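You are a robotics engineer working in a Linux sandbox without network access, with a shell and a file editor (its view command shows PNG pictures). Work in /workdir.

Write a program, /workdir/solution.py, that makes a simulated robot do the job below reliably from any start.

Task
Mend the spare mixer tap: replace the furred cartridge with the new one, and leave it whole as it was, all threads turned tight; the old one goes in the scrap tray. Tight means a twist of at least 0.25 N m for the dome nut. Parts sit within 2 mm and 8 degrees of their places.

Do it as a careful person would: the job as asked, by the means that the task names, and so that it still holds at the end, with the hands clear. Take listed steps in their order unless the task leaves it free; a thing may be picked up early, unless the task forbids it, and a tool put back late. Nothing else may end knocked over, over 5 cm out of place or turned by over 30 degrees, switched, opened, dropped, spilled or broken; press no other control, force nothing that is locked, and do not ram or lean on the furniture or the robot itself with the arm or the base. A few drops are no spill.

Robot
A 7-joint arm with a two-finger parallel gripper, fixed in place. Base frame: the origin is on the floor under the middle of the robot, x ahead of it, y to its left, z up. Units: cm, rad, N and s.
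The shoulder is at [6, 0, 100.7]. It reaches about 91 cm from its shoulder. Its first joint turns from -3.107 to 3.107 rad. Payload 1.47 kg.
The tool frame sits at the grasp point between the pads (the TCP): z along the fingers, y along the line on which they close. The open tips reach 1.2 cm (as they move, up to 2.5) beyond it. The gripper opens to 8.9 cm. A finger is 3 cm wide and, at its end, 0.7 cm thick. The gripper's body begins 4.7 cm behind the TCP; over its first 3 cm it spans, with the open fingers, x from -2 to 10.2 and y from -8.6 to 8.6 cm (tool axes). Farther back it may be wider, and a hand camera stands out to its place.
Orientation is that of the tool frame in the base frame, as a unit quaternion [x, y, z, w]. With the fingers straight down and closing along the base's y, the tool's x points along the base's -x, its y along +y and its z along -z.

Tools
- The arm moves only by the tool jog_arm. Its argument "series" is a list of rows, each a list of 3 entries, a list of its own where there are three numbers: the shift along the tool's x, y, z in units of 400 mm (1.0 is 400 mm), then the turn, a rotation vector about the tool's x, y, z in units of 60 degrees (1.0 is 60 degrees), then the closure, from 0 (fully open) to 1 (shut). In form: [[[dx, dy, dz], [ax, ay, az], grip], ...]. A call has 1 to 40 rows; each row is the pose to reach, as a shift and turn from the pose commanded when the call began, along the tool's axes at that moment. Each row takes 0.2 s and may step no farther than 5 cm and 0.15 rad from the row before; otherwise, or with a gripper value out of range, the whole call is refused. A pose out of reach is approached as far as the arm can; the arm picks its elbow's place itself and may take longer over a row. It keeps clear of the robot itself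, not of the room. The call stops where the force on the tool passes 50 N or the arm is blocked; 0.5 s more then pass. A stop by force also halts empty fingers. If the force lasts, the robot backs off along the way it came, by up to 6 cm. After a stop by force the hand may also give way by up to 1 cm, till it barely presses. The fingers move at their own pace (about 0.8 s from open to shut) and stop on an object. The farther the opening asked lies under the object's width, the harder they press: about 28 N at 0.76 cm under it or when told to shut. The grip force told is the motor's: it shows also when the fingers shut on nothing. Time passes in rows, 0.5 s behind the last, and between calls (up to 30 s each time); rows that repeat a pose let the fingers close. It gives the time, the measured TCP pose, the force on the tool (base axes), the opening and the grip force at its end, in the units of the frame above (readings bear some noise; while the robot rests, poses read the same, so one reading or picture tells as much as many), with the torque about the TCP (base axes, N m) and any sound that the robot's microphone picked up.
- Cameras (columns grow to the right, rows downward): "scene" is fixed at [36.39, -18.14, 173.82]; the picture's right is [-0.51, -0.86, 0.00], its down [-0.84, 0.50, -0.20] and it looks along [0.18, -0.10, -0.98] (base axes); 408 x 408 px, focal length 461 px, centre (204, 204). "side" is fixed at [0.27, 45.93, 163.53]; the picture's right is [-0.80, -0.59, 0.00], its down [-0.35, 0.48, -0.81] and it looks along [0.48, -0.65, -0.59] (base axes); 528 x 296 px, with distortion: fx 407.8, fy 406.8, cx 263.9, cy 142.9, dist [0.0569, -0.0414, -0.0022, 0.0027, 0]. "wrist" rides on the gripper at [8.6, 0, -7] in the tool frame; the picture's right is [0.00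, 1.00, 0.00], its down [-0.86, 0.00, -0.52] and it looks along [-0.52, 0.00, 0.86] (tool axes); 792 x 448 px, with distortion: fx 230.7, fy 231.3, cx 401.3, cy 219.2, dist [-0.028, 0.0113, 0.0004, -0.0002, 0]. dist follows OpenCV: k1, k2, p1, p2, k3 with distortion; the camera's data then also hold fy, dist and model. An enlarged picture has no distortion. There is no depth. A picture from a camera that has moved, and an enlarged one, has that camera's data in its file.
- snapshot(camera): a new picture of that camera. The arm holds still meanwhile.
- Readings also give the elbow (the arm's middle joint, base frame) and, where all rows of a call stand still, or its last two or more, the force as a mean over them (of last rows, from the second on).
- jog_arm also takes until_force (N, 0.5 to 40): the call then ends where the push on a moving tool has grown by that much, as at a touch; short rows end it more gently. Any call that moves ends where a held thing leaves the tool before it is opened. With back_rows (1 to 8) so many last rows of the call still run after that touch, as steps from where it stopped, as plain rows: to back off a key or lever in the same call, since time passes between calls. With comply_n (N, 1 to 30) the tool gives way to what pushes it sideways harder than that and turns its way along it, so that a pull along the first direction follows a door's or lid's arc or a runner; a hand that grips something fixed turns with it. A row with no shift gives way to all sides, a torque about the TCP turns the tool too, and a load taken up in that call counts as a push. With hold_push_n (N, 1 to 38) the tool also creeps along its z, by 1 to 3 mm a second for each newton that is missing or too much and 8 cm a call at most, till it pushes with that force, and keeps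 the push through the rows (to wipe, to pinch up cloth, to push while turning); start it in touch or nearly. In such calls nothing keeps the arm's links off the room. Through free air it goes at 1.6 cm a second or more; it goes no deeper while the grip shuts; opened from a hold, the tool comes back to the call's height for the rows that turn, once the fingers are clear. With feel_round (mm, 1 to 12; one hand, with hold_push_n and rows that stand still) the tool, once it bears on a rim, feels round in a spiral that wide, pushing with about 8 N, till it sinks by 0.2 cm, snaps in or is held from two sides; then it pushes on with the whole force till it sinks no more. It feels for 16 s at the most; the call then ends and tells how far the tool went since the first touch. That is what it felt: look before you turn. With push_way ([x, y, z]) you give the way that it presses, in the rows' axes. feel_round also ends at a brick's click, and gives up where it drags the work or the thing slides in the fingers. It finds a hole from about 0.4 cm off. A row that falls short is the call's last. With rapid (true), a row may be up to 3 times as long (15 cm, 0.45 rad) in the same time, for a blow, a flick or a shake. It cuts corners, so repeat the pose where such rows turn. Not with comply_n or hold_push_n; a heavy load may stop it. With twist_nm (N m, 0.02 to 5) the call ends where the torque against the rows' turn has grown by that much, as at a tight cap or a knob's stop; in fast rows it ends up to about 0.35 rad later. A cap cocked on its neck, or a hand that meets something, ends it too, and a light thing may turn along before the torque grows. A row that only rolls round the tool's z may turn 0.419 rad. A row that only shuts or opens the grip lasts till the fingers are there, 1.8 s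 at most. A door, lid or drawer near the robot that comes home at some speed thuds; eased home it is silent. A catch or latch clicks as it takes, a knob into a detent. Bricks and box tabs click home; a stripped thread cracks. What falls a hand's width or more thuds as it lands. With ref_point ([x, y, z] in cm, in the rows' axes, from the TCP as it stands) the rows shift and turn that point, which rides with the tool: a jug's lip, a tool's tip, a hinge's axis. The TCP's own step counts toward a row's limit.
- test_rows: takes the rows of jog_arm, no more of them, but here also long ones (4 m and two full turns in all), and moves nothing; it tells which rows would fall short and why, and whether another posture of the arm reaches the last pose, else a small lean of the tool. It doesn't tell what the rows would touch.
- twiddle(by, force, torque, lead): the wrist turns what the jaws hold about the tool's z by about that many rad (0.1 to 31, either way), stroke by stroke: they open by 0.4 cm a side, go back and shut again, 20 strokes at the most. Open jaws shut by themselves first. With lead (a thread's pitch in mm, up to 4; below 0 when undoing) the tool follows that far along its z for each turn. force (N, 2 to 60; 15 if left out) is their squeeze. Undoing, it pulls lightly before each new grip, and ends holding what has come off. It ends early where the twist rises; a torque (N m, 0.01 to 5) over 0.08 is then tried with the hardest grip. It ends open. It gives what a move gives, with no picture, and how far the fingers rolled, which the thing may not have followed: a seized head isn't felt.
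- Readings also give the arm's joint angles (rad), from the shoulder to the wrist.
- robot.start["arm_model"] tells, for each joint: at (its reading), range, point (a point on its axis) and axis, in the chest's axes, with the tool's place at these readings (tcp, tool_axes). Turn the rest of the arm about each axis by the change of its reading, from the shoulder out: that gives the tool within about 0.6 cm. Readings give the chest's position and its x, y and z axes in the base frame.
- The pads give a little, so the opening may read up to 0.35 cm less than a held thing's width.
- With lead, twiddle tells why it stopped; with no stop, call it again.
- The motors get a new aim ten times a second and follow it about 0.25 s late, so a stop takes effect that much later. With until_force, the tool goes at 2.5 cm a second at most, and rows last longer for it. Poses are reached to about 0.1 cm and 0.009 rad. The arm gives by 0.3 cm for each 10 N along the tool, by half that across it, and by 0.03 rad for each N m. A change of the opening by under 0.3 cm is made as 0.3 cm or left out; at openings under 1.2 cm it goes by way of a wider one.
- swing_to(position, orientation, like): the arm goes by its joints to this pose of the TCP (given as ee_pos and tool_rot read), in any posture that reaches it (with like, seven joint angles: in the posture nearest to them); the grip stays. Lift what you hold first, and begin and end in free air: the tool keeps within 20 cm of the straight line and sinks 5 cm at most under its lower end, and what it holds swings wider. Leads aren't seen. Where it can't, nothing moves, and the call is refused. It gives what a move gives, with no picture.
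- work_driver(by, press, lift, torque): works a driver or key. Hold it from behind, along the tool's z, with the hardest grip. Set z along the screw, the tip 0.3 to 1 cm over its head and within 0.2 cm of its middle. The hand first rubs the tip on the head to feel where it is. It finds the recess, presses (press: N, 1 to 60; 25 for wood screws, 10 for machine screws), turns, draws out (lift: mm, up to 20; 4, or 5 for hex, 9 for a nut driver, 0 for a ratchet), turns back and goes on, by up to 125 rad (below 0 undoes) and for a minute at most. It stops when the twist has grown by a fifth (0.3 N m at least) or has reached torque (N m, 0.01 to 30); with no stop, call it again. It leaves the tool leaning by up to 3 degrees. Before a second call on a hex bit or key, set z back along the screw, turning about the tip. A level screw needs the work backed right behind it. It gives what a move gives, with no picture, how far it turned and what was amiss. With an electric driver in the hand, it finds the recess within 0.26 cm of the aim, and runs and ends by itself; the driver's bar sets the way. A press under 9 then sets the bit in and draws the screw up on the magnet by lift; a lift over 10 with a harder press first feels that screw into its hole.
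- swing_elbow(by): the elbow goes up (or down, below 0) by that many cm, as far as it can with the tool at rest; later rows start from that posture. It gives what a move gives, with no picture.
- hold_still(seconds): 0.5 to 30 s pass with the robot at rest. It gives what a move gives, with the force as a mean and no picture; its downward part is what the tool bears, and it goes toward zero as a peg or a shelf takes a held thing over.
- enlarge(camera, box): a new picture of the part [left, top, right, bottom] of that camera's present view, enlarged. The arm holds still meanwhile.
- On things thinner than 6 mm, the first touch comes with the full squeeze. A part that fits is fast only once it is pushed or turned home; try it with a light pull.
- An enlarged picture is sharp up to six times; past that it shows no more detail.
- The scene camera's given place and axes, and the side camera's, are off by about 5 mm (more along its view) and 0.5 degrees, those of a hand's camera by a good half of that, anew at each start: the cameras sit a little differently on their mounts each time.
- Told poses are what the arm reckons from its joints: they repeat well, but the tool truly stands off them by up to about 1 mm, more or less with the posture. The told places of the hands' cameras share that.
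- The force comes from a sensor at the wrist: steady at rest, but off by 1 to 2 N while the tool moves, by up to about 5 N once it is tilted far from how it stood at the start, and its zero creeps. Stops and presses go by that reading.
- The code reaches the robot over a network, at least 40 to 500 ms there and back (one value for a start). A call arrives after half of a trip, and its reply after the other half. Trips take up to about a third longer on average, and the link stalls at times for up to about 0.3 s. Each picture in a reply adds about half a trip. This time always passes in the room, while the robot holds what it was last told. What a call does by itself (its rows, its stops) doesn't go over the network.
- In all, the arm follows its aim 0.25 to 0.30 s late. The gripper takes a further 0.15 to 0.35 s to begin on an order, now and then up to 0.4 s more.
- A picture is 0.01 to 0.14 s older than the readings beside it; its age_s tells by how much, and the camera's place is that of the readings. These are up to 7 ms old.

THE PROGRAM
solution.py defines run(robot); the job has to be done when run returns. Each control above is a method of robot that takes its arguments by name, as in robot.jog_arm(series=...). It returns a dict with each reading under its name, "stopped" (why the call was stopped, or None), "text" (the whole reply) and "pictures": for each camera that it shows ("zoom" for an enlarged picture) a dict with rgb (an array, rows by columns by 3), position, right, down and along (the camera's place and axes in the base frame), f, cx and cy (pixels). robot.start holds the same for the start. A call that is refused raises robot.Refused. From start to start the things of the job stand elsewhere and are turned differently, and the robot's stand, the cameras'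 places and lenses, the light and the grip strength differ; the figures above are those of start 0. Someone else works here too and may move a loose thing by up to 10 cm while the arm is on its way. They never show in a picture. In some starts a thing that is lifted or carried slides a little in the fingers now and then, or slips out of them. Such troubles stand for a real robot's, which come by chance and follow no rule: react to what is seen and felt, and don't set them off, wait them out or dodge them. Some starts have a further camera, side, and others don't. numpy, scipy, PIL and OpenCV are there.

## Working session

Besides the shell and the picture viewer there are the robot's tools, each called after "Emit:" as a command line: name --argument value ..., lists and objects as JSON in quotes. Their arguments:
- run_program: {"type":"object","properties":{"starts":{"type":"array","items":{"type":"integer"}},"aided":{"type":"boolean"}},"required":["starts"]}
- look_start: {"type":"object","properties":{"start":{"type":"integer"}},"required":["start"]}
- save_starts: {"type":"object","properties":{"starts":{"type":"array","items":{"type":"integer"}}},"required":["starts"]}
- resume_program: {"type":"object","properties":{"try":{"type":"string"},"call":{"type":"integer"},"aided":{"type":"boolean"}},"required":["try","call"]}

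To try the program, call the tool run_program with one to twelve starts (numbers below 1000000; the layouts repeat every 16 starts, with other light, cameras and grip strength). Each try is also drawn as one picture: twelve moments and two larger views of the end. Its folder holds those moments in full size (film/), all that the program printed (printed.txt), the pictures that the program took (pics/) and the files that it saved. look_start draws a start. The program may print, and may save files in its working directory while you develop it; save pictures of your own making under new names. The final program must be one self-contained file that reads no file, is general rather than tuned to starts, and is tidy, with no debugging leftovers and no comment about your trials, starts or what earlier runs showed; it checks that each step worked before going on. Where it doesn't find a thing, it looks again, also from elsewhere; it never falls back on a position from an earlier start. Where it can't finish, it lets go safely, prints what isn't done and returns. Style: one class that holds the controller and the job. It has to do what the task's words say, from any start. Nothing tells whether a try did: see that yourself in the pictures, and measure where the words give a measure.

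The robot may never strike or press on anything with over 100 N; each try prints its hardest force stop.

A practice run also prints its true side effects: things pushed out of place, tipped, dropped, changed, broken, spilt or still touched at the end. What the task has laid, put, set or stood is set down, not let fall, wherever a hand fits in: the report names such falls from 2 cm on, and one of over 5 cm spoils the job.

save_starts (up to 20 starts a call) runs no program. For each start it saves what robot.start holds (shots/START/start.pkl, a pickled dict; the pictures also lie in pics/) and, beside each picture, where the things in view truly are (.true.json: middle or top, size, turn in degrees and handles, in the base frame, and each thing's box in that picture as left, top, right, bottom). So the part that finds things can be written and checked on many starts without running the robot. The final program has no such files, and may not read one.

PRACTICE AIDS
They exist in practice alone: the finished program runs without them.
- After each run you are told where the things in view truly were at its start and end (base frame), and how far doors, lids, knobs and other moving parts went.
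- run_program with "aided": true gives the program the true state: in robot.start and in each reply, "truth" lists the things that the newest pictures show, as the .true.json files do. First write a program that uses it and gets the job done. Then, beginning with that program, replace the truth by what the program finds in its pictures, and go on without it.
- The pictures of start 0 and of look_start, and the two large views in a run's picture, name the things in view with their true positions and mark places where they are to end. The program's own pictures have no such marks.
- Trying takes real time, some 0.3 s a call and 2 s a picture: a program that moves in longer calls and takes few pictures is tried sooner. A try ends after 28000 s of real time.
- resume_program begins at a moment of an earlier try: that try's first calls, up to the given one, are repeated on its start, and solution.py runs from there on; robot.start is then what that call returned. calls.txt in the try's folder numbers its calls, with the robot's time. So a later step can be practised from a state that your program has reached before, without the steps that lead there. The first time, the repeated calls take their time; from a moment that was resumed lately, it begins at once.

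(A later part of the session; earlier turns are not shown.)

```bash
cd /workdir && ls -la . src old && cat build.sh && cat src/a_shapes.py
```

```text
.:
total 128
drwxr-xr-x  8 agent agent  4096 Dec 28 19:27 .
drwxr-xr-x 22 root  root   4096 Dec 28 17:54 ..
-rw-r--r--  1 agent agent  4255 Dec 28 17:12 base.py
-rw-r--r--  1 agent agent   128 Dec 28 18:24 build.sh
-rw-r--r--  1 agent agent  1168 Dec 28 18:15 col.py
-rw-r--r--  1 agent agent  1002 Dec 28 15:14 dump.py
-rw-r--r--  1 agent agent   934 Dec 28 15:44 e1.py
-rw-r--r--  1 agent agent  1066 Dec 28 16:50 e2.py
-rw-r--r--  1 agent agent  1453 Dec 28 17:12 e3.py
-rw-r--r--  1 agent agent  2157 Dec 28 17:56 e4.py
-rw-r--r--  1 agent agent  7594 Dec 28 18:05 eng.py
-rw-r--r--  1 agent agent   803 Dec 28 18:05 geo.py
-rw-r--r--  1 agent agent  3028 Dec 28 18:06 geo2.py
-rw-r--r--  1 agent agent  2307 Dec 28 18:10 geo3.py
-rw-r--r--  1 agent agent   632 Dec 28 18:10 geo4.py
-rw-r--r--  1 agent agent  3880 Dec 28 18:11 geo5.py
-rw-r--r--  1 agent agent   738 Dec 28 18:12 geo6.py
-rw-r--r--  1 agent agent   963 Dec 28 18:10 models.py
-rw-r--r--  1 agent agent   729 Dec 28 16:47 mont.py
drwxr-xr-x  2 agent agent  4096 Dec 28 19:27 old
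drwxr-xr-x  2 agent agent  4096 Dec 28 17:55 pics
-rw-r--r--  1 agent agent  1100 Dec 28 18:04 rect.py
drwxr-xr-x 16 agent agent  4096 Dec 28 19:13 runs
drwxr-xr-x 18 agent agent  4096 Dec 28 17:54 shots
-rw-r--r--  1 agent agent 10637 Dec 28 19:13 solution.py
drwxr-xr-x  2 agent agent  4096 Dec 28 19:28 src
drwxr-xr-x  3 agent agent  4096 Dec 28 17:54 start0
-rw-r--r--  1 agent agent   408 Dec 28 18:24 t1.py

old:
total 68
drwxr-xr-x 2 agent agent  4096 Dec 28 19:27 .
drwxr-xr-x 8 agent agent  4096 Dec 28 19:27 ..
-rw-r--r-- 1 agent agent 10046 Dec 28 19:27 a_shapes.py
-rw-r--r-- 1 agent agent 11156 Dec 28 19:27 b_vision.py
-rw-r--r-- 1 agent agent 29502 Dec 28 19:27 c_job.py
-rw-r--r-- 1 agent agent  3961 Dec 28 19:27 z_dev.py

src:
total 56
drwxr-xr-x 2 agent agent  4096 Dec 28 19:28 .
drwxr-xr-x 8 agent agent  4096 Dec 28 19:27 ..
-rw-r--r-- 1 agent agent 13322 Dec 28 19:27 a_shapes.py
-rw-r--r-- 1 agent agent 11156 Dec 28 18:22 b_vision.py
-rw-r--r-- 1 agent agent 12749 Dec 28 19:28 c_move.py
-rw-r--r-- 1 agent agent  3961 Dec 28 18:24 z_dev.py
cd /workdir; cat src/a_shapes.py src/b_vision.py src/c_job.py ${1:+src/z_dev.py} $2 > solution.py; python3 -c "import solution"
"""Replace the cartridge of a mixer tap.

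The lever is pulled off, the dome nut unscrewed and the furred cartridge put in
the scrap tray; then the new cartridge, the nut and the lever go on in turn.
Parts are located by fitting their edges in the wrist camera's pictures, and
every step is checked by sight or by touch. Units: cm, rad, N and N m.
"""

import functools
import itertools

import cv2
import numpy as np
from scipy.optimize import least_squares
from scipy.spatial import ConvexHull
from scipy.spatial.transform import Rotation

PI = np.pi
UP = np.array([0.0, 0.0, 1.0])
SIDES = (-1, 1)


# Poses, as 4 x 4 matrices

def pose(point=(0, 0, 0), turn=(0, 0, 0)):
    matrix = np.eye(4)
    matrix[:3, :3] = cv2.Rodrigues(np.array(turn, float))[0]
    matrix[:3, 3] = point
    return matrix


def apply(matrix, points):
    return np.asarray(points, float) @ matrix[:3, :3].T + matrix[:3, 3]


def inverse(matrix):
    return np.linalg.inv(matrix)


def turn_of(matrix):
    return Rotation.from_matrix(matrix[:3, :3]).as_rotvec()


def yaw_of(matrix):
    """Turn about the vertical; for the hand, the way that its camera faces."""
    return np.arctan2(-matrix[0, 1], matrix[1, 1])


def tilt_of(place):
    return np.arccos(np.clip(place[2, 2], -1, 1))


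def spun(matrix, angle, shift=(0, 0, 0)):
    """The pose turned about the vertical through its origin, and shifted."""
    result = pose(turn=angle * UP) @ matrix
    result[:3, 3] = matrix[:3, 3] + shift
    return result


def raised(matrix, height):
    return spun(matrix, 0, height * UP)


def pointing_down(point, heading):
    return pose(point, heading * UP) @ pose(turn=(0, PI, 0))


def between(start, end, turn, step, swing):
    """Poses on the straight way from start to end, turning by that much about the vertical."""
    lean = turn_of(inverse(spun(start, turn)) @ end)
    shift = end[:3, 3] - start[:3, 3]
    if np.hypot(*shift[:2]) > 0.3 or np.linalg.norm(lean) > 0.02 or end[2, 2] > -0.9998:
        swing = min(swing, 0.14)
    count = int(max(np.linalg.norm(shift) / step, (abs(turn) + np.linalg.norm(lean)) / swing)) + 1
    return [spun(start, turn * t, shift * t) @ pose(turn=lean * t) for t in np.arange(1, count + 1) / count]


def wrapped(angle):
    return (angle + PI) % (2 * PI) - PI


def grid(*axes):
    return np.array(list(itertools.product(*axes)), float)


def span(half, step):
    return np.arange(-round(half / step), round(half / step) + 1) * step


# Solids

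def lathe(*profile):
    """Solid of revolution about z; its (r, z) outline runs counter-clockwise."""
    return {"profile": np.array(profile, float)}


def block(corners):
    """Convex solid with these corners."""
    corners = np.array(corners, float)
    faces = np.unique(ConvexHull(corners).equations.round(6), axis=0)
    on = np.abs(corners @ faces[:, :3].T + faces[:, 3]) < 1e-4
    bent = faces[:, :3] @ faces[:, :3].T < 0.98
    edges = [(corners[i], corners[j]) for i, j in itertools.combinations(range(len(corners)), 2)
             if bent[np.ix_(on[i] & on[j], on[i] & on[j])].any()]
    return {"faces": faces, "edges": np.array(edges), "skin": np.vstack([corners, along_edges(edges, 1.0)[0]])}


def box(xs, ys, zs):
    return block(grid(xs, ys, zs))


def post(radius, low, high):
    return block([(radius * np.cos(a), radius * np.sin(a), z) for a in np.arange(12) * PI / 6 for z in (low, high)])


def lifted(solids, height):
    """The solids moved along z."""
    moves = {"profile": lambda v: v + (0, height), "edges": lambda v: v + height * UP,
             "skin": lambda v: v + height * UP,
             "faces": lambda v: v - np.outer(v[:, 2], (0, 0, 0, height)),
             "circles": lambda v: v + (0, 0, height, 0)}
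    return [{key: moves[key](value) for key, value in solid.items()} for solid in solids]


def along_edges(edges, gap):
    """Evenly spread points on straight edges, and the edges' directions there."""
    points, ways = [np.zeros((0, 3))], [np.zeros((0, 3))]
    for a, b in edges:
        length = np.linalg.norm(b - a)
        count = max(1, int(length / gap))
        points.append(a + (np.arange(count)[:, None] + 0.5) / count * (b - a))
        ways.append(np.tile((b - a) / length, (count, 1)))
    return np.vstack(points), np.vstack(ways)


def outline(solids, eye, gap):
    """Points and directions of all edges of the solids, with their contours as seen from eye."""
    edges, circles = [], []
    for solid in solids:
        edges += list(solid.get("edges", []))
        circles += list(solid.get("circles", []))
        profile = solid.get("profile", np.zeros((0, 2)))
        for (r0, z0), (r1, z1) in zip(profile, np.roll(profile, -1, 0)):
            if r0 > 0:
                circles.append((0, 0, z0, r0))
            if r0 > 0 and z1 > z0:
                cosine = (r0 + (r1 - r0) / (z1 - z0) * (eye[2] - z0)) / max(np.hypot(*eye[:2]), 1e-6)
                for side in SIDES if abs(cosine) < 1 else ():
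                    angle = np.arctan2(eye[1], eye[0]) + side * np.arccos(cosine)
                    out = np.array([np.cos(angle), np.sin(angle), 0])
                    edges.append((r0 * out + z0 * UP, r1 * out + z1 * UP))
    pieces = [along_edges(edges, gap)]
    for *centre, radius in circles:
        angles = np.linspace(0, 2 * PI, max(8, int(2 * PI * radius / gap)), endpoint=False)
        out = np.stack([np.cos(angles), np.sin(angles), 0 * angles], 1)
        pieces.append((centre + radius * out, np.cross(UP, out)))
    return np.vstack([p for p, _ in pieces]), np.vstack([w for _, w in pieces])


def hidden(solids, points, eye):
    """Which points the solids hide from eye."""
    rays = eye - points
    lengths = np.linalg.norm(rays, axis=1, keepdims=True)
    rays = rays / lengths
    result = np.zeros(len(points), bool)
    for solid in solids:
        if "faces" in solid:
            normals, offsets = solid["faces"][:, :3], solid["faces"][:, 3]
            rate = rays @ normals.T
            rate[np.abs(rate) < 1e-9] = 1e-9
            cross = -(points @ normals.T + offsets + 0.012) / rate
            result |= np.where(rate < 0, cross, 0).max(1).clip(0) < np.where(rate > 0, cross, lengths).min(1)
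        elif "profile" in solid:
            way = points[:, None] + rays[:, None] * np.geomspace(0.04, 12, 40)[:, None]
            r, z = np.hypot(way[..., 0], way[..., 1]) + 0.015, way[..., 2]
            within = np.zeros(r.shape, bool)
            for (r0, z0), (r1, z1) in zip(solid["profile"], np.roll(solid["profile"], -1, 0)):
                if z0 != z1:
                    within ^= ((z0 > z) != (z1 > z)) & (r < r0 + (r1 - r0) * (z - z0) / (z1 - z0))
            result |= within.any(1)
    return result


def skin(things):
    """Points all over things, which are given as (convex solids, pose)."""
    return np.vstack([apply(place, solid["skin"]) for solids, place in things for solid in solids])


def distance(points, things):
    """About the least distance from the points to the things; below zero inside them."""
    least = np.inf
    for solids, place in things:
        local = apply(inverse(place), points).T
        for solid in solids:
            least = min(least, (solid["faces"][:, :3] @ local + solid["faces"][:, 3:]).max(0).min())
    return least


def clearance(things, others):
    return min(distance(skin(things), others), distance(skin(others), things))


def lowest(solids, place):
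    return skin([(solids, place)])[:, 2].min()


def tip_reach(opening):
    """How far the finger tips stand beyond the TCP at this opening."""
    return np.sqrt(5.5 ** 2 - (opening / 2 - 0.9) ** 2) - 3.0


@functools.lru_cache(maxsize=None)
def hand_solids(opening):
    """Two fingers, two knuckles, the body and the camera, in the tool frame."""
    half, tip = opening / 2, tip_reach(opening)
    fingers = [((0, 0), (0.8, 0), (1.6, 2.5), (1.6, 5.5), (0, 5.5)), ((0, 4), (2.6, 4), (4.2, 7), (4.2, 10), (0, 10))]
    return [block([(x, side * (half + out), tip - back) for x in (-1.55, 1.55) for out, back in section])
            for section in fingers for side in SIDES] + [
        box((-2.4, 2.4), (-5.5, 5.5), (-8, -4.7)), box((-3.8, 3.8), (-5.5, 5.5), (-14, -8)),
        box((-6, -3), (-2.5, 2.5), (-13, -7.3)), box((-5, 5), (-5, 5), (-30, -14)),
        box((3.5, 11), (-2.5, 2.5), (-13, -4.7))]


# The things of the job. Each frame sits at the middle of the foot, with z up. The
# spout and the lever's handle point along x, the cartridge's lug and its slot along -y.

LUG = block([(side * half, y, z) for side in SIDES for y in (-1.72, -2.06)
             for half, z in ((0.16, 2.0), (0.28, 2.2), (0.28, 2.8))])
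STEM = block([(i * half, j * half, z) for i in SIDES for j in SIDES
              for half, z in ((0.45, 4.8), (0.45, 6.6), (0.33, 6.8))])
CARTRIDGE = [lathe((0, 0), (1.6, 0), (1.75, 0.15), (1.75, 4), (1.25, 4), (1.25, 4.8), (0, 4.8)), STEM, LUG]
NUT = [lathe((2.3, 0), (2.8, 0), (2.8, 2.3), (2.66, 3.1), (2.1, 3.5), (1.34, 3.5), (1.34, 2.63), (2.3, 2.63))]
HANDLE = block([(x, side * 0.8, z) for side in SIDES for x, z in ((1.5, 1.2), (1.5, 2.45), (9.6, 3), (9.6, 3.6))])
HUB_TOP = 2.7
DOTS = np.array([(0, -0.39, 2.75), (0, 0.39, 2.75)])
LEVER = [lathe((0, 0), (2.2, 0), (2.2, 2.28), (1.91, HUB_TOP), (0, HUB_TOP)), HANDLE,
         {"circles": np.c_[DOTS, (0.3, 0.3)]}]
BOARD = box((-6.5, 6.5), (-5.5, 5.5), (0, 1.5))
SPOUT = [block(grid((2.5,), (-1.1, 1.1), (4.4, 6.8)).tolist() + grid((15.5,), (-1.1, 1.1), (9.7, 12)).tolist()),
         box((15, 20.3), (-1.3, 1.3), (5.8, 12))]
COLLAR_TOP = 11.75
BODY = [BOARD, post(3.0, 0, 10.3), post(2.2, 0, COLLAR_TOP)] + SPOUT
TRAY = [box((side * 5.7, side * 6), (-4.8, 4.8), (0, 2.5)) for side in SIDES] + [
    box((-6, 6), (side * 4.5, side * 4.8), (0, 2.5)) for side in SIDES]
TRAY_FLOOR = 0.4
CARD_LEAN = pose(turn=(-PI / 6, 0, 0))
CARD = [block(np.vstack([apply(CARD_LEAN, grid((-21.3, 21.3), (0,), (0, 30.6))), grid((-21.3, 21.3), (18,), (0,))]))]
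CARD_PRINT = [{"edges": apply(CARD_LEAN, [((-20.2, 0, z), (20.2, 0, z)) for z in (0.2, 14.2, 27.5, 30.6)]
                              + [((x, 0, 0.8), (x, 0, 27.5)) for x in (-21.2, -6.7, 6.7, 21.2)])}]

# What is known of each part:
#   edges, shape: its model, and the same without what tells its turn about z from afar
#   bulk: convex solids round it, the first being what the fingers close on
#   round, middle: whether it may be gripped from any side, and a point near its middle
#   width, grip: its width, and the TCP's height over its foot, when it is held upright from above
#   holds: other ways to grip it: the line that the fingers close on, the height in the part, the width
#   rests: the ways in the part that may point up when it lies on the table
#   stages: those that it is turned to on its way back to upright, the best first
#   seat, play, over: its foot's height over the table in the tap, and how much higher it
#       sits there before it is made fast, and when it is just clear of the tap
CARTRIDGE_DATA = {
    "edges": CARTRIDGE, "shape": [CARTRIDGE[0], lathe((0, 4.8), (0.52, 4.8), (0.52, 6.75), (0, 6.75))],
    "bulk": [post(2.0, 0, 4.8), post(0.7, 4.8, 6.8)], "round": True, "middle": (0, 0, 3.0),
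    "width": 3.5, "grip": 5.5, "holds": [((0, 1, 0), 2.6, 3.5)],
    "rests": [(0, 0, 1), (1, 0, 0)], "stages": [[(0, 0, 1)]], "seat": 9.0, "play": 0.0, "over": 4.2}
PARTS = {
    "old cartridge": CARTRIDGE_DATA,
    "new cartridge": CARTRIDGE_DATA,
    "nut": {
        "edges": NUT, "shape": NUT, "bulk": [post(2.9, 0, 3.5)], "round": True, "middle": (0, 0, 1.75),
        "width": 5.65, "grip": 2.7, "holds": [((0, 1, 0), 1.3, 5.65)],
        "rests": [(0, 0, 1), (1, 0, 0), (0, 0, -1)], "stages": [[(0, 0, 1)], [(1, 0, 0), (-1, 0, 0)]],
        "seat": 10.38, "play": 0.45, "over": 6.3},
    "lever": {
        "edges": LEVER, "shape": LEVER, "bulk": [post(2.25, 0, HUB_TOP), HANDLE], "round": False,
        "middle": (2.0, 0, 1.5), "width": 4.4, "grip": 2.65,
        "holds": [hold for side in SIDES for hold in (
            ((0, side, 0), 1.2, 4.4), ((side, 0, 0), 0.3, 4.4), ((0, 0, side), 1.35, HUB_TOP))],
        "rests": [(0, 0, 1), (-0.147, 0.989, 0), (-0.147, -0.989, 0), (0.078, 0, -0.997)],
        "stages": [[(0, 0, 1)], [(0, 0.64, 0.77), (0, -0.64, 0.77)], [(-0.147, 0.989, 0), (-0.147, -0.989, 0)]],
        "seat": 14.1, "play": 0.15, "over": 2.9},
}
LEAD = 0.15 / (2 * PI)      # the nut's travel for each radian
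TIGHT = 0.4                 # twist that the nut is turned to
HARDEST = 43                # push or pull on the lever
CRUISE = 26.0               # height of the TCP over the table for the empty hand's long ways
FULL_OPENING = 8.9
GIVE = 0.03                 # of the arm, for each newton
ROLL_LIMITS = (0.5, 2 * PI - 0.5)   # of the hand's heading, counted from the way that the arm reaches
MAP_HALF = 45               # how far the table is mapped round the tap


def resting(name, up):
    """The pose of a part on the level z = 0, its middle over the origin, with that way in it pointing up."""
    axis = np.cross(up, UP) + (0, 1e-9, 0)
    place = pose(turn=axis / np.linalg.norm(axis) * np.arccos(up[2] / np.linalg.norm(up)))
    heights = apply(place, outline(PARTS[name]["shape"], UP, 0.2)[0])[:, 2]
    place[:3, 3] = -np.array([*apply(place, PARTS[name]["middle"])[:2], heights.min()])
    return place
```

```bash
cd /workdir && cat src/b_vision.py
```

```text
# Pictures

def as_view(picture):
    """A picture with its camera, its tints against white, and a soft copy for finding edges."""
    camera = np.eye(4)
    camera[:3] = np.stack([picture["right"], picture["down"], picture["along"], picture["position"]], 1)
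    rgb = picture["rgb"].astype(np.float32) + 6
    some = rgb[::4, ::4].reshape(-1, 3)
    low, high = np.percentile(some.sum(1), [70, 95])
    white = np.median(some[(some.sum(1) >= low) & (some.sum(1) <= high)], 0)
    logs = np.log(cv2.GaussianBlur(rgb, (0, 0), 0.8) / white)
    return {"told": camera, "camera": camera, "covers": [], "fields": {},
            "focal": np.array([picture["f"], picture.get("fy", picture["f"])]),
            "centre": np.array([picture["cx"], picture["cy"]]) - 0.5,
            "dist": np.array(picture.get("dist", np.zeros(5)), float),
            "size": np.array(rgb.shape[1::-1]), "soft": cv2.GaussianBlur(16 * np.sqrt(rgb), (0, 0), 1.0),
            "red": logs[..., 0] - logs[..., 1], "blue": logs[..., 2] - logs[..., 1], "light": np.exp(logs[..., 1])}


def eye_of(view):
    return view["camera"][:3, 3]


def project(view, points, camera=None):
    """Pixels of points; far off the picture for what is behind the camera."""
    local = apply(inverse(view["camera"] if camera is None else camera), points)
    x, y = np.moveaxis(np.clip(local[..., :2] / np.maximum(local[..., 2:], 1e-3), -2.5, 2.5), -1, 0)
    k1, k2, p1, p2, k3 = view["dist"][:5]
    rr = x * x + y * y
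    gain = 1 + rr * (k1 + rr * (k2 + rr * k3))
    bent = np.stack([x * gain + 2 * p1 * x * y + p2 * (rr + 2 * x * x),
                     y * gain + 2 * p2 * x * y + p1 * (rr + 2 * y * y)], -1)
    return np.where(local[..., 2:] > 0.5, bent * view["focal"] + view["centre"], -1e4)


def on_level(view, pixels, z):
    """The points at height z that show at these pixels."""
    matrix = np.diag([*view["focal"], 1.0])
    matrix[:2, 2] = view["centre"]
    flat = cv2.undistortPoints(np.array(pixels, float).reshape(-1, 1, 2), matrix, view["dist"]).reshape(-1, 2)
    rays = np.c_[flat, np.ones(len(flat))] @ view["camera"][:3, :3].T
    return eye_of(view) + rays * ((z - eye_of(view)[2]) / np.minimum(rays[:, 2:], -1e-3))


def scale_at(view, point):
    """Pixels to the centimetre."""
    return view["focal"][0] / max(apply(inverse(view["camera"]), point)[2], 3.0)


def in_sight(view, points):
    pixels = project(view, points)
    seen = ((pixels > 3) & (pixels < view["size"] - 4)).all(-1)
    for solids, place in view["covers"]:
        seen &= ~hidden(solids, apply(inverse(place), points), apply(inverse(place), eye_of(view)))
    return seen


def sample(image, pixels):
    flat = pixels.reshape(len(pixels), -1, 2).astype(np.float32)
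    values = cv2.remap(image, flat[..., 0], flat[..., 1], cv2.INTER_LINEAR, borderMode=cv2.BORDER_REPLICATE)
    return values.reshape(pixels.shape[:-1] + image.shape[2:])


def blobs(view, colour, least, bridge=1):
    """Pixels of the patches of a colour, largest first; gaps up to bridge pixels are spanned."""
    red, blue = view["red"], view["blue"]
    mask = {"wood": (red > 0.09) & (red < 0.4) & (blue < -0.14) & (blue > -0.55) & (view["light"] > 0.22),
            "red": (red > 0.45) & (blue > -0.3),
            "blue": (blue - red > 0.42) & (red < -0.08) & (blue > 0.2)}[colour].astype(np.uint8)
    mask = cv2.morphologyEx(mask, cv2.MORPH_OPEN, np.ones((3, 3), np.uint8))
    labels = cv2.connectedComponents(cv2.dilate(mask, np.ones((bridge, bridge), np.uint8)))[1] * mask
    counts = np.bincount(labels.ravel())[1:]
    return [np.argwhere(labels == i + 1)[:, ::-1].astype(float) for i in np.argsort(-counts)[:12] if counts[i] >= least]


def rectangle(points):
    """Middle, long side, short side and direction of the smallest rectangle round level points."""
    middle, sides, degrees = cv2.minAreaRect(points[:, :2].astype(np.float32))
    return (np.array([*middle, points[0, 2]]), max(sides), min(sides),
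            np.radians(degrees + (90 if sides[1] > sides[0] else 0)))


def find_board(view):
    """The middle of the wooden board, its distance judged by its size; or None."""
    eye = eye_of(view)
    for pixels in blobs(view, "wood", 150, bridge=9):
        middle, long, short, _ = rectangle(on_level(view, pixels, eye[2] - 50))
        point = eye + (middle - eye) * 24.6 / (long + short)
        if long < 1.6 * short and 50 < point[2] < 100 and np.hypot(*point[:2]) < 100:
            return point
    return None


def find_dots(view, z):
    """Pixels of the lever's red and blue dots, which lie at about height z; or None."""
    def dots(colour):
        for pixels in blobs(view, colour, 6):
            _, long, short, _ = rectangle(on_level(view, pixels, z))
            if 0.3 < short and long < 0.9:
                yield pixels.mean(0)

    for pair in itertools.product(dots("red"), dots("blue")):
        if 0.55 < np.linalg.norm(np.subtract(*on_level(view, pair, z))) < 1.05:
            return np.array(pair)
    return None


def seen_edges(view, solids, place, gap):
    """The edge points of a model that are in sight, with their pixels and normals in the picture."""
    eye = apply(inverse(place), eye_of(view))
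    points, ways = outline(solids, eye, gap)
    keep = ~hidden(solids, points, eye) & in_sight(view, apply(place, points))
    points, ahead = apply(place, points[keep]), apply(place, points[keep] + 0.01 * ways[keep])
    pixels = project(view, points)
    along = project(view, ahead) - pixels
    return points, pixels, along[:, ::-1] * (-1, 1) / (np.linalg.norm(along, axis=1, keepdims=True) + 1e-9)


def edge_field(view, blur):
    """Strength and doubled direction of the picture's edges, spread over blur pixels."""
    blur = round(blur, 0)
    if blur not in view["fields"]:
        gx, gy = (cv2.Sobel(view["soft"], cv2.CV_32F, i, 1 - i, scale=1 / 8) for i in (1, 0))
        field = np.stack([(gx * gx - gy * gy).sum(-1), 2 * (gx * gy).sum(-1)], -1)
        field /= (gx * gx + gy * gy).sum(-1, keepdims=True) + 6
        field = cv2.GaussianBlur(field, (0, 0), blur + 0.3) * np.float32(np.hypot(blur / 2, 1))
        field[[0, -1]] = field[:, [0, -1]] = 0
        view["fields"][blur] = field
    return view["fields"][blur]


def agreement(views, solids, place, shifts=np.zeros((1, 3)), blur=0.0, gap=0.25):
    """How well the pictures' edges agree with the model's, for each shift of it: up to about 1."""
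    total, count = np.zeros(len(shifts)), 0
    for view in views:
        points, _, normals = seen_edges(view, solids, place, gap)
        if len(points):
            field = edge_field(view, blur * scale_at(view, place[:3, 3]))
            doubled = np.c_[normals[:, 0] ** 2 - normals[:, 1] ** 2, 2 * normals[:, 0] * normals[:, 1]]
            total += np.tanh((sample(field, project(view, points + shifts[:, None])) * doubled).sum(-1)).sum(1)
            count += len(points)
    return total / (count + 5)


def search(views, solids, places, shifts, blur, gap=0.25):
    """The (score, pose) of the best shift of each of the places, best first."""
    found = []
    for place in places:
        scores = agreement(views, solids, place, shifts, blur, gap)
        found.append((scores.max(), spun(place, 0, shifts[scores.argmax()])))
    return sorted(found, key=lambda entry: -entry[0])


def nearest_edges(view, pixels, normals, reach):
    """Offset in pixels and strength of the likeliest edge of the picture along each normal."""
    steps = np.arange(-int(reach) - 2, int(reach) + 3)
    across = np.array([-2.0, 0.0, 2.0])[:, None] * (normals[:, ::-1] * (-1, 1))[:, None, None]
    strip = sample(view["soft"], pixels[:, None, None] + steps[:, None, None] * normals[:, None, None] + across).mean(2)
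    slope = np.linalg.norm(strip[:, 2:] - strip[:, :-2], axis=-1) / 2
    before, middle, after = slope[:, :-2], slope[:, 1:-1], slope[:, 2:]
    peaks = middle * ((middle >= before) & (middle > after))
    best = (np.sqrt(np.minimum(peaks, 12)) * np.exp(-(steps[2:-2] / reach) ** 2)).argmax(1)
    a, b, c = (values[np.arange(len(best)), best] for values in (before, peaks, after))
    return steps[2:-2][best] + np.clip(0.5 * (a - c) / np.minimum(a - 2 * b + c, -1e-6), -0.5, 0.5), b


def fit(views, solids, place, slack, frame=None, reach=0.2, gap=0.12):
    """Refine the pose of a model on the pictures' edges.

    slack gives the expected errors of shift and turn in frame (the model's own if
    left out). Six more entries refine the cameras' common mounting too, in the views.
    """
    frame, slack = place if frame is None else frame, np.array(slack, float)
    start, cameras, change = place, [view["camera"] for view in views], np.zeros(len(slack))

    def placed(values):
        return frame @ pose(values[:3], values[3:6]) @ inverse(frame) @ start

    def mounted(camera, values):
        return camera @ pose(values[6:9], values[9:]) if len(values) > 6 else camera

    for share in (1, 0.7, 0.5, 0.35, 0.25, 0.2):
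        slopes, offsets, spreads = [], [], []
        for view, camera in zip(views, cameras):
            points, pixels, normals = seen_edges(view, solids, place, gap)
            if len(points) < 5:
                continue
            window = max(2.5, share * reach * scale_at(view, points.mean(0)))
            offset, strength = nearest_edges(view, pixels, normals, window)
            moved = [project(view, apply(placed(change + step) @ inverse(place), points), mounted(camera, change + step))
                     for step in np.diag(slack) * 0.01]
            clear = strength > 1.2
            slopes.append((((np.array(moved) - pixels) * normals).sum(-1).T * 100)[clear])
            offsets.append(offset[clear])
            spreads.append(np.full(clear.sum(), window / 3.5))
        if not slopes:
            break
        slope, offset, spread = np.vstack(slopes), np.concatenate(offsets), np.concatenate(spreads)
        step = np.zeros(len(slack))
        for _ in range(8):
            weight = 0.2 / (spread ** 2 + (slope @ step - offset) ** 2)
            step = np.linalg.solve(slope.T @ (slope * weight[:, None]) + np.eye(len(slack)),
                                   slope.T @ (weight * offset) - change / slack)
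        change += step * slack
        place = placed(change)
        for view, camera in zip(views, cameras):
            view["camera"] = mounted(camera, change)
    return place


def fit_dots(sightings, place, mounting, free_height):
    """The lever's pose and the camera's mounting that best explain (view, pixels of the dots)."""
    slack = np.array([9, 9, 9 if free_height else 1e-3, 9, 0.3, 0.3, 0.3, 0.006, 0.006, 0.006])

    def unpack(values):
        return spun(place, values[3], values[:3]), mounting @ pose(values[4:7], values[7:])

    def misses(values):
        lever, mount = unpack(values)
        return np.concatenate([(project(view, apply(lever, DOTS), view["told"] @ mount) - pixels).ravel()
                               / scale_at(view, lever[:3, 3]) / 0.02 for view, pixels in sightings] + [values / slack])

    return unpack(least_squares(misses, np.zeros(10), loss="soft_l1", x_scale=np.minimum(slack, 0.3)).x)
```

```bash
cd /workdir && cat src/c_move.py src/z_dev.py
```

```text
class TapRepair:
    """Moves the arm, keeps track of the parts and does the job. What goes wrong raises RuntimeError."""

    def __init__(self, robot):
        self.robot = robot
        self.state = robot.start
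        self.arm = {key: np.array(value, float) for key, value in robot.start["arm_model"].items()}
        self.chest = np.array(robot.start["chest position"])
        self.shoulder = self.chest + self.arm["point"][1]
        self.aim = self.tool()          # the pose that the arm was last told
        self.closure = 0.0
        self.sounds = ""
        self.lens = as_view(robot.start["pictures"]["wrist"])
        self.camera_in_tool = inverse(self.tool()) @ self.lens["told"]
        self.mounting = np.eye(4)       # how the wrist camera truly sits against its told pose
        self.tap = self.card = self.tray = None
        self.free = self.inland = None  # maps round the tap: distance to what is not bare table, and to its edge
        self.places = {}                # pose of each part that is not in hand, where it is known
        self.missing = {}               # for the others, a point near which they were last
        self.fitted = []                # the parts that sit in the tap, lowest first
        self.misfits = set()            # those of them that have to come off again
        self.held = None
        self.in_hand = None             # the held part's pose in the tool frame
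        self.width = 0.0                # and its width between the fingers

    # The arm

    def tool(self):
        return pose(self.state["ee_pos"], Rotation.from_quat(self.state["tool_rot"]).as_rotvec())

    def force(self):
        return np.array(self.state.get("mean force", self.state["ft_force"]))

    def bearing(self, point):
        return np.arctan2(point[1] - self.shoulder[1], point[0] - self.shoulder[0])

    def roll(self, tool):
        return (yaw_of(tool) - self.bearing(tool[:3, 3])) % (2 * PI)

    def hand_at(self, point, roll):
        return pointing_down(point, self.bearing(point) + roll)

    def links(self, angles):
        """A point on each joint's axis, the axes and the tool's pose, at these joint angles."""
        move, points, axes = pose(self.chest), [], []
        for point, axis, turn in zip(self.arm["point"], self.arm["axis"], angles - self.arm["at"]):
            points.append(apply(move, point))
            axes.append(move[:3, :3] @ axis)
            move = move @ pose(point, axis * turn) @ pose(-point)
        tool = pose(self.arm["tcp"])
        tool[:3, :3] = self.arm["tool_axes"].T
        return np.array(points), np.array(axes), move @ tool

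    def posture(self, tool):
        """Joint angles for this pose with the elbow up, well within their ranges; or None."""
        roll = self.roll(tool)
        if not ROLL_LIMITS[0] - 0.05 < roll < ROLL_LIMITS[1] + 0.05:
            return None
        angles = np.array([self.bearing(tool[:3, 3]), 0.4, 0, 1.7, 0, 1.1, PI - roll])
        for _ in range(30):
            points, axes, reached = self.links(angles)
            miss = np.r_[tool[:3, 3] - reached[:3, 3], 20 * turn_of(tool @ inverse(reached))]
            if np.linalg.norm(miss) < 0.1:
                spare = np.minimum(angles - self.arm["range"][:, 0], self.arm["range"][:, 1] - angles)
                return angles if spare.min() > 0.2 and angles[3] > 0.55 else None
            rates = np.c_[np.cross(axes, reached[:3, 3] - points), 20 * axes]
            rates[2] = 0
            step = np.linalg.solve(rates @ rates.T + 2 * np.eye(7), rates @ miss)
            angles += step / max(1, np.abs(step).max() / 0.4)
        return None

    def vantage(self, point, roll):
        """The hand pointing down at point, drawn in toward the shoulder as far as its reach demands."""
        out = np.subtract(point, self.shoulder) * (1, 1, 0)
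        for radius in np.arange(max(np.linalg.norm(out), 32), 30, -0.7):
            tool = self.hand_at(point + out * (radius / np.linalg.norm(out) - 1), np.clip(roll, *ROLL_LIMITS))
            if self.posture(tool) is not None:
                return tool
        raise RuntimeError("the arm does not reach that far")

    def highest(self, tool):
        """The pose raised toward the cruising height, as far as the arm reaches."""
        for height in np.arange(self.tap[2, 3] + CRUISE - tool[2, 3], 0, -2):
            if self.posture(raised(tool, height)) is not None:
                return raised(tool, height)
        return tool

    # Moving

    def rows(self, poses):
        steps = [inverse(self.aim) @ each for each in poses]
        return [[(step[:3, 3] / 40).tolist(), (turn_of(step) * 3 / PI).tolist(), self.closure] for step in steps]

    def send(self, poses, **options):
        """Go through the poses; tells whether a stop that the options ask for came."""
        for first in range(0, len(poses), 40):
            some = poses[first:first + 40]
            self.state = self.robot.jog_arm(series=self.rows(some), **options)
            self.sounds += str(self.state.get("heard", ""))
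            stopped = self.state["stopped"]
            self.aim = self.tool() if stopped else some[-1]
            if self.held and self.state["grip_width"] < self.width - 0.6:
                raise RuntimeError(f"the {self.held} slipped in the fingers")
            if stopped and not options:
                raise RuntimeError(f"the arm was stopped: {stopped}")
            if stopped:
                return True
        return False

    def path(self, target, step, swing=0.32):
        """Poses on the straight way to target, rolling the way round that the last joint allows."""
        roll = self.roll(self.aim)
        roll += 2 * PI * round((PI - self.state["joint angles"][6] - roll) / (2 * PI))
        turn = self.roll(target) - roll + self.bearing(target[:3, 3]) - self.bearing(self.aim[:3, 3])
        return between(self.aim, target, turn, step, swing)

    def follow(self, poses, **options):
        """As send, and make sure that the arm got there."""
        if self.send(poses, **options):
            return True
        miss = inverse(self.tool()) @ self.aim
        if np.linalg.norm(miss[:3, 3]) > 1.5 or np.linalg.norm(turn_of(miss)) > 0.1:
            raise RuntimeError("the arm fell short of a pose")
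        return False

    def go(self, target, step=2.0, swing=0.32, rest=0, **options):
        """Move straight to target in steps of that size, then stay for rest rows."""
        return self.follow(self.path(target, step, swing) + [target] * rest, **options)

    def settle(self, target):
        """Move to target in free air and take out what the arm misses it by."""
        for _ in range(3):
            self.go(target, step=1.2, rest=1)
            miss = inverse(self.tool()) @ target
            self.aim = self.tool()
            if np.linalg.norm(miss[:3, 3]) < 0.07 and np.linalg.norm(turn_of(miss)) < 0.007:
                break

    def swing(self, target):
        """Go by the joints to target, high over everything, and come there with the elbow up."""
        self.state = self.robot.swing_to(position=target[:3, 3].tolist(), like=self.posture(target).tolist(),
                                         orientation=Rotation.from_matrix(target[:3, :3]).as_quat().tolist())
        self.aim = self.tool()
        if self.state["stopped"]:
            raise RuntimeError(f"the arm was stopped: {self.state['stopped']}")

    def way_to(self, target):
        """Poses that lead to target, with the hand and what it holds no higher than they must be."""
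        level = min(self.aim[2, 3], target[2, 3])
        way = [raised(tool, level - tool[2, 3]) for tool in [self.aim] + self.path(target, 1.2, 0.14)]
        obstacles, heights = self.obstacles(), []
        for tool in way:
            height = max(0, self.tap[2, 3] + 3 - skin(self.moving(tool))[:, 2].min())
            while height < 35 and (lack := 1.15 - clearance(self.moving(raised(tool, height)), obstacles)) > 0:
                height += max(lack, 0.4)
            heights.append(height)
        heights = np.array([self.aim[2, 3] - level, *heights, target[2, 3] - level])
        heights = np.minimum(np.maximum.accumulate(heights), np.maximum.accumulate(heights[::-1])[::-1])
        corners = [self.aim] + [raised(tool, heights[i:i + 3].max()) for i, tool in enumerate(way)] + [target]
        return [tool for a, b in zip(corners, corners[1:]) if not np.allclose(a, b, atol=1e-3)
                for tool in between(a, b, wrapped(yaw_of(b) - yaw_of(a)), 1.4, 0.145)] + [target] * 2

    def can_follow(self, poses):
        some = poses[::-1][::len(poses) // 40 + 1][::-1]
        return "would fall short" not in self.robot.test_rows(series=self.rows(some))

    def rise(self):
        """Lift the empty hand to the cruising height."""
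        self.go(self.highest(self.aim), step=2.5)
        over = self.vantage((*self.aim[:2, 3], self.tap[2, 3] + CRUISE), self.roll(self.aim))
        if np.abs(over - self.aim).max() > 0.1 and self.aim[2, 3] < over[2, 3] + 0.1:
            self.follow(self.way_to(over))

    def travel(self, target):
        """Bring the hand to target: low down with a part in it, else from above."""
        near = np.hypot(*(target - self.aim)[:2, 3]) < 3 and abs(self.state["joint angles"][2]) < 0.7
        if not self.held and not near:
            self.rise()
            self.swing(self.vantage((*target[:2, 3], self.tap[2, 3] + CRUISE), self.roll(target)))
            self.follow(self.way_to(self.highest(target)))
            self.go(target, rest=2)
        else:
            self.follow(self.way_to(target))

    def grip(self, opening):
        self.closure = float(np.clip(1 - opening / FULL_OPENING, 0, 1))
        self.send([self.aim] * 2)

    def close_on(self, name, width):
        """Shut the fingers on a part that lies between them."""
        self.grip(0)
        if abs(self.state["grip_width"] - width) > 0.45:
            self.grip(max(width, self.state["grip_width"]) + 1.2)
            self.lose(name)
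            raise RuntimeError(f"the fingers missed the {name}")
        self.held, self.width = name, self.state["grip_width"]
        self.in_hand = inverse(self.tool()) @ self.places.pop(name)

    def release(self, extra=1.5):
        name, self.held = self.held, None
        self.places[name] = self.tool() @ self.in_hand
        self.grip(self.width + extra)

    def touch_lever(self):
        """Come down on the lever's hub with shut fingers; gives the height of the lever's foot."""
        top = self.hand_at(self.places["lever"][:3, 3] + (HUB_TOP + tip_reach(0)) * UP, self.roll(self.aim))
        self.settle(raised(top, 1.6))
        if not self.go(raised(top, -1.6), step=0.12, until_force=3):
            raise RuntimeError("the lever is not where it was seen")
        return self.tool()[2, 3] - tip_reach(0) - HUB_TOP

    # Knowing the room

    def seat(self, name):
        return raised(self.tap, PARTS[name]["seat"])

    def obstacles(self, but=None):
        things = [(BODY, self.tap), (CARD, self.card), (TRAY, self.tray)]
        things += [(PARTS[name]["bulk"], place) for name, place in self.places.items() if name != but]
        return [thing for thing in things if thing[1] is not None]

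    def moving(self, tool):
        """The hand at tool, with what it holds."""
        things = [(hand_solids(round(self.state["grip_width"], 1)), tool)]
        return things + [(PARTS[self.held]["bulk"], tool @ self.in_hand)] if self.held else things

    def room(self, tool, opening, but=None):
        """The hand's least distance from the things about, at tool and on its way there; below zero if out of reach."""
        back, obstacles = tool @ pose((0, 0, -4)), self.obstacles(but)
        angles = self.posture(tool)
        if angles is None or self.posture(raised(back, 2)) is None:
            return -1.0
        forearm = np.linspace(*self.links(angles)[0][[3, 5]], 6)
        if min(distance(forearm, obstacles), forearm[:, 2].min() - self.tap[2, 3]) < 6.5:
            return -1.0
        way = (tool, tool @ pose((0, 0, -2)), back, raised(back, 3), raised(back, 7))
        return clearance([(hand_solids(round(opening, 1)), each) for each in way], obstacles)

    def cells(self, points):
        """Where points lie on the maps."""
        return tuple(np.clip(apply(inverse(self.tap), points)[:, :2].round().astype(int) + MAP_HALF, 0, 2 * MAP_HALF).T)

    def lose(self, name):
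        """Take note that a part is not where it was thought to be."""
        if name in self.places:
            self.missing[name] = apply(self.places.pop(name), PARTS[name]["middle"])
        if name in self.fitted[-1:]:
            self.fitted.pop()

    def note(self, *what):
        pass



# ---------------- development wrapper ----------------
import pickle, sys, time, traceback
class Spy:
    def __init__(s, robot):
        s.r = robot; s.start = robot.start; s.Refused = robot.Refused; s.log = []; s.truth = {}; s.n = 0
        s.keep('start', {}, robot.start)
    def keep(s, name, kw, o):
        for t in o.get('truth') or []: s.truth[t['name']] = t
        pics = {}
        for c, p in o['pictures'].items():
            pics[c] = dict(p, rgb=cv2.imencode('.jpg', p['rgb'], [cv2.IMWRITE_JPEG_QUALITY, 97, cv2.IMWRITE_JPEG_SAMPLING_FACTOR, cv2.IMWRITE_JPEG_SAMPLING_FACTOR_444])[1]); s.rgb = p['rgb']
        s.log.append((name, kw, dict(o, pictures=pics)))
    def __getattr__(s, name):
        def call(**kw):
            o = getattr(s.r, name)(**kw); s.n += 1; s.keep(name, kw, o)
            if name not in ('snapshot', 'enlarge', 'test_rows'):
                f = sys._getframe(1); who = []
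                while f and f.f_code.co_name != 'run':
                    if f.f_code.co_name not in ('send', 'go', '<genexpr>', '<lambda>'): who.append(f.f_code.co_name)
                    f = f.f_back
                R = Rotation.from_quat(o['tool_rot']).as_matrix()
                ex = {k: v for k, v in o.items() if k not in ('text', 'pictures', 'stopped', 'time_s', 'ee_pos', 'tool_rot', 'ft_force', 'ft_torque', 'grip_width', 'finger_force', 'joint angles', 'elbow', 'chest position', 'chest axes', 'truth', 'mean force', "joints allow a turn about the tool's z of") and not k.startswith('stopped')}
                print(f". {s.n} {'<'.join(who[:3])} t{o['time_s']} p{o['ee_pos']} h{np.degrees(np.arctan2(-R[0,1],R[1,1])):.1f} tl{np.degrees(np.arccos(min(1,-R[2,2]))):.0f} F{o.get('mean force',o['ft_force'])} Tz{o['ft_torque'][2]} w{o['grip_width']} f{o['finger_force']} q7 {o['joint angles'][6]:.2f}", (o['stopped'] or '')[:70], ex or '')
            return o
        return call
def show(x):
    if isinstance(x, np.ndarray) and x.shape == (4, 4):
        return f"<{np.round(x[:3,3],2).tolist()} yaw {np.degrees(yaw_of(x)):.1f} tilt {np.degrees(tilt_of(x)):.1f}>"
    if isinstance(x, (np.ndarray, float, np.floating)): return str(np.round(x, 2).tolist())
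    if isinstance(x, (list, tuple)): return '[' + ' '.join(show(y) for y in x) + ']'
    return str(x)
class Dev(TapRepair):
    def note(self, *what):
        if what[0] == 'bare':
            cv2.imwrite('bare.png', cv2.resize(self.bare.T[::-1].astype(np.uint8) * 255, None, fx=4, fy=4, interpolation=cv2.INTER_NEAREST)); return
        line = ' '.join(show(x) for x in what if not isinstance(x, dict))
        name = 'new cartridge' if what[0] == 'study' else next((x for x in what if isinstance(x, str) and x in PARTS), None)
        view = next((x for x in what if isinstance(x, dict)), None)
        place = next((x for x in what if isinstance(x, np.ndarray) and x.shape == (4, 4)), None)
        if view is not None and place is not None and name:
            im = np.clip((view['soft'] / 16) ** 2 - 6, 0, 255).astype(np.uint8)[..., ::-1].copy()
            for q in seen_edges(view, PARTS[name]['edges'], place, 0.1)[1]: cv2.circle(im, tuple(int(round(a)) for a in q), 1, (0, 0, 255), -1)
            cv2.imwrite(f"v{self.robot.n:03d}_{what[0]}.jpg", im)
            t = self.robot.truth.get({'nut': 'dome nut', 'lever': 'tap lever', 'old cartridge': 'furred cartridge'}.get(name, name))
            if t:
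                c = apply(place, {'nut': (0, 0, 1.75), 'lever': (3.7, 0, 1.8)}.get(name, (0, -0.15, 3.4)))
                line += f" ERR {np.round(c - t['centre'], 2).tolist()} yaw {(np.degrees(yaw_of(place)) - t['yaw'] + 180) % 360 - 180:.1f} truetilt {t['tilt']}"
        print('*', self.robot.n, line)
def run(robot):
    spy = Spy(robot); t0 = time.process_time()
    try:
        Dev(spy).run()
    except Exception:
        print(traceback.format_exc())
    print('cpu', round(time.process_time() - t0))
    pickle.dump(spy.log, open('log.pkl', 'wb'))
```

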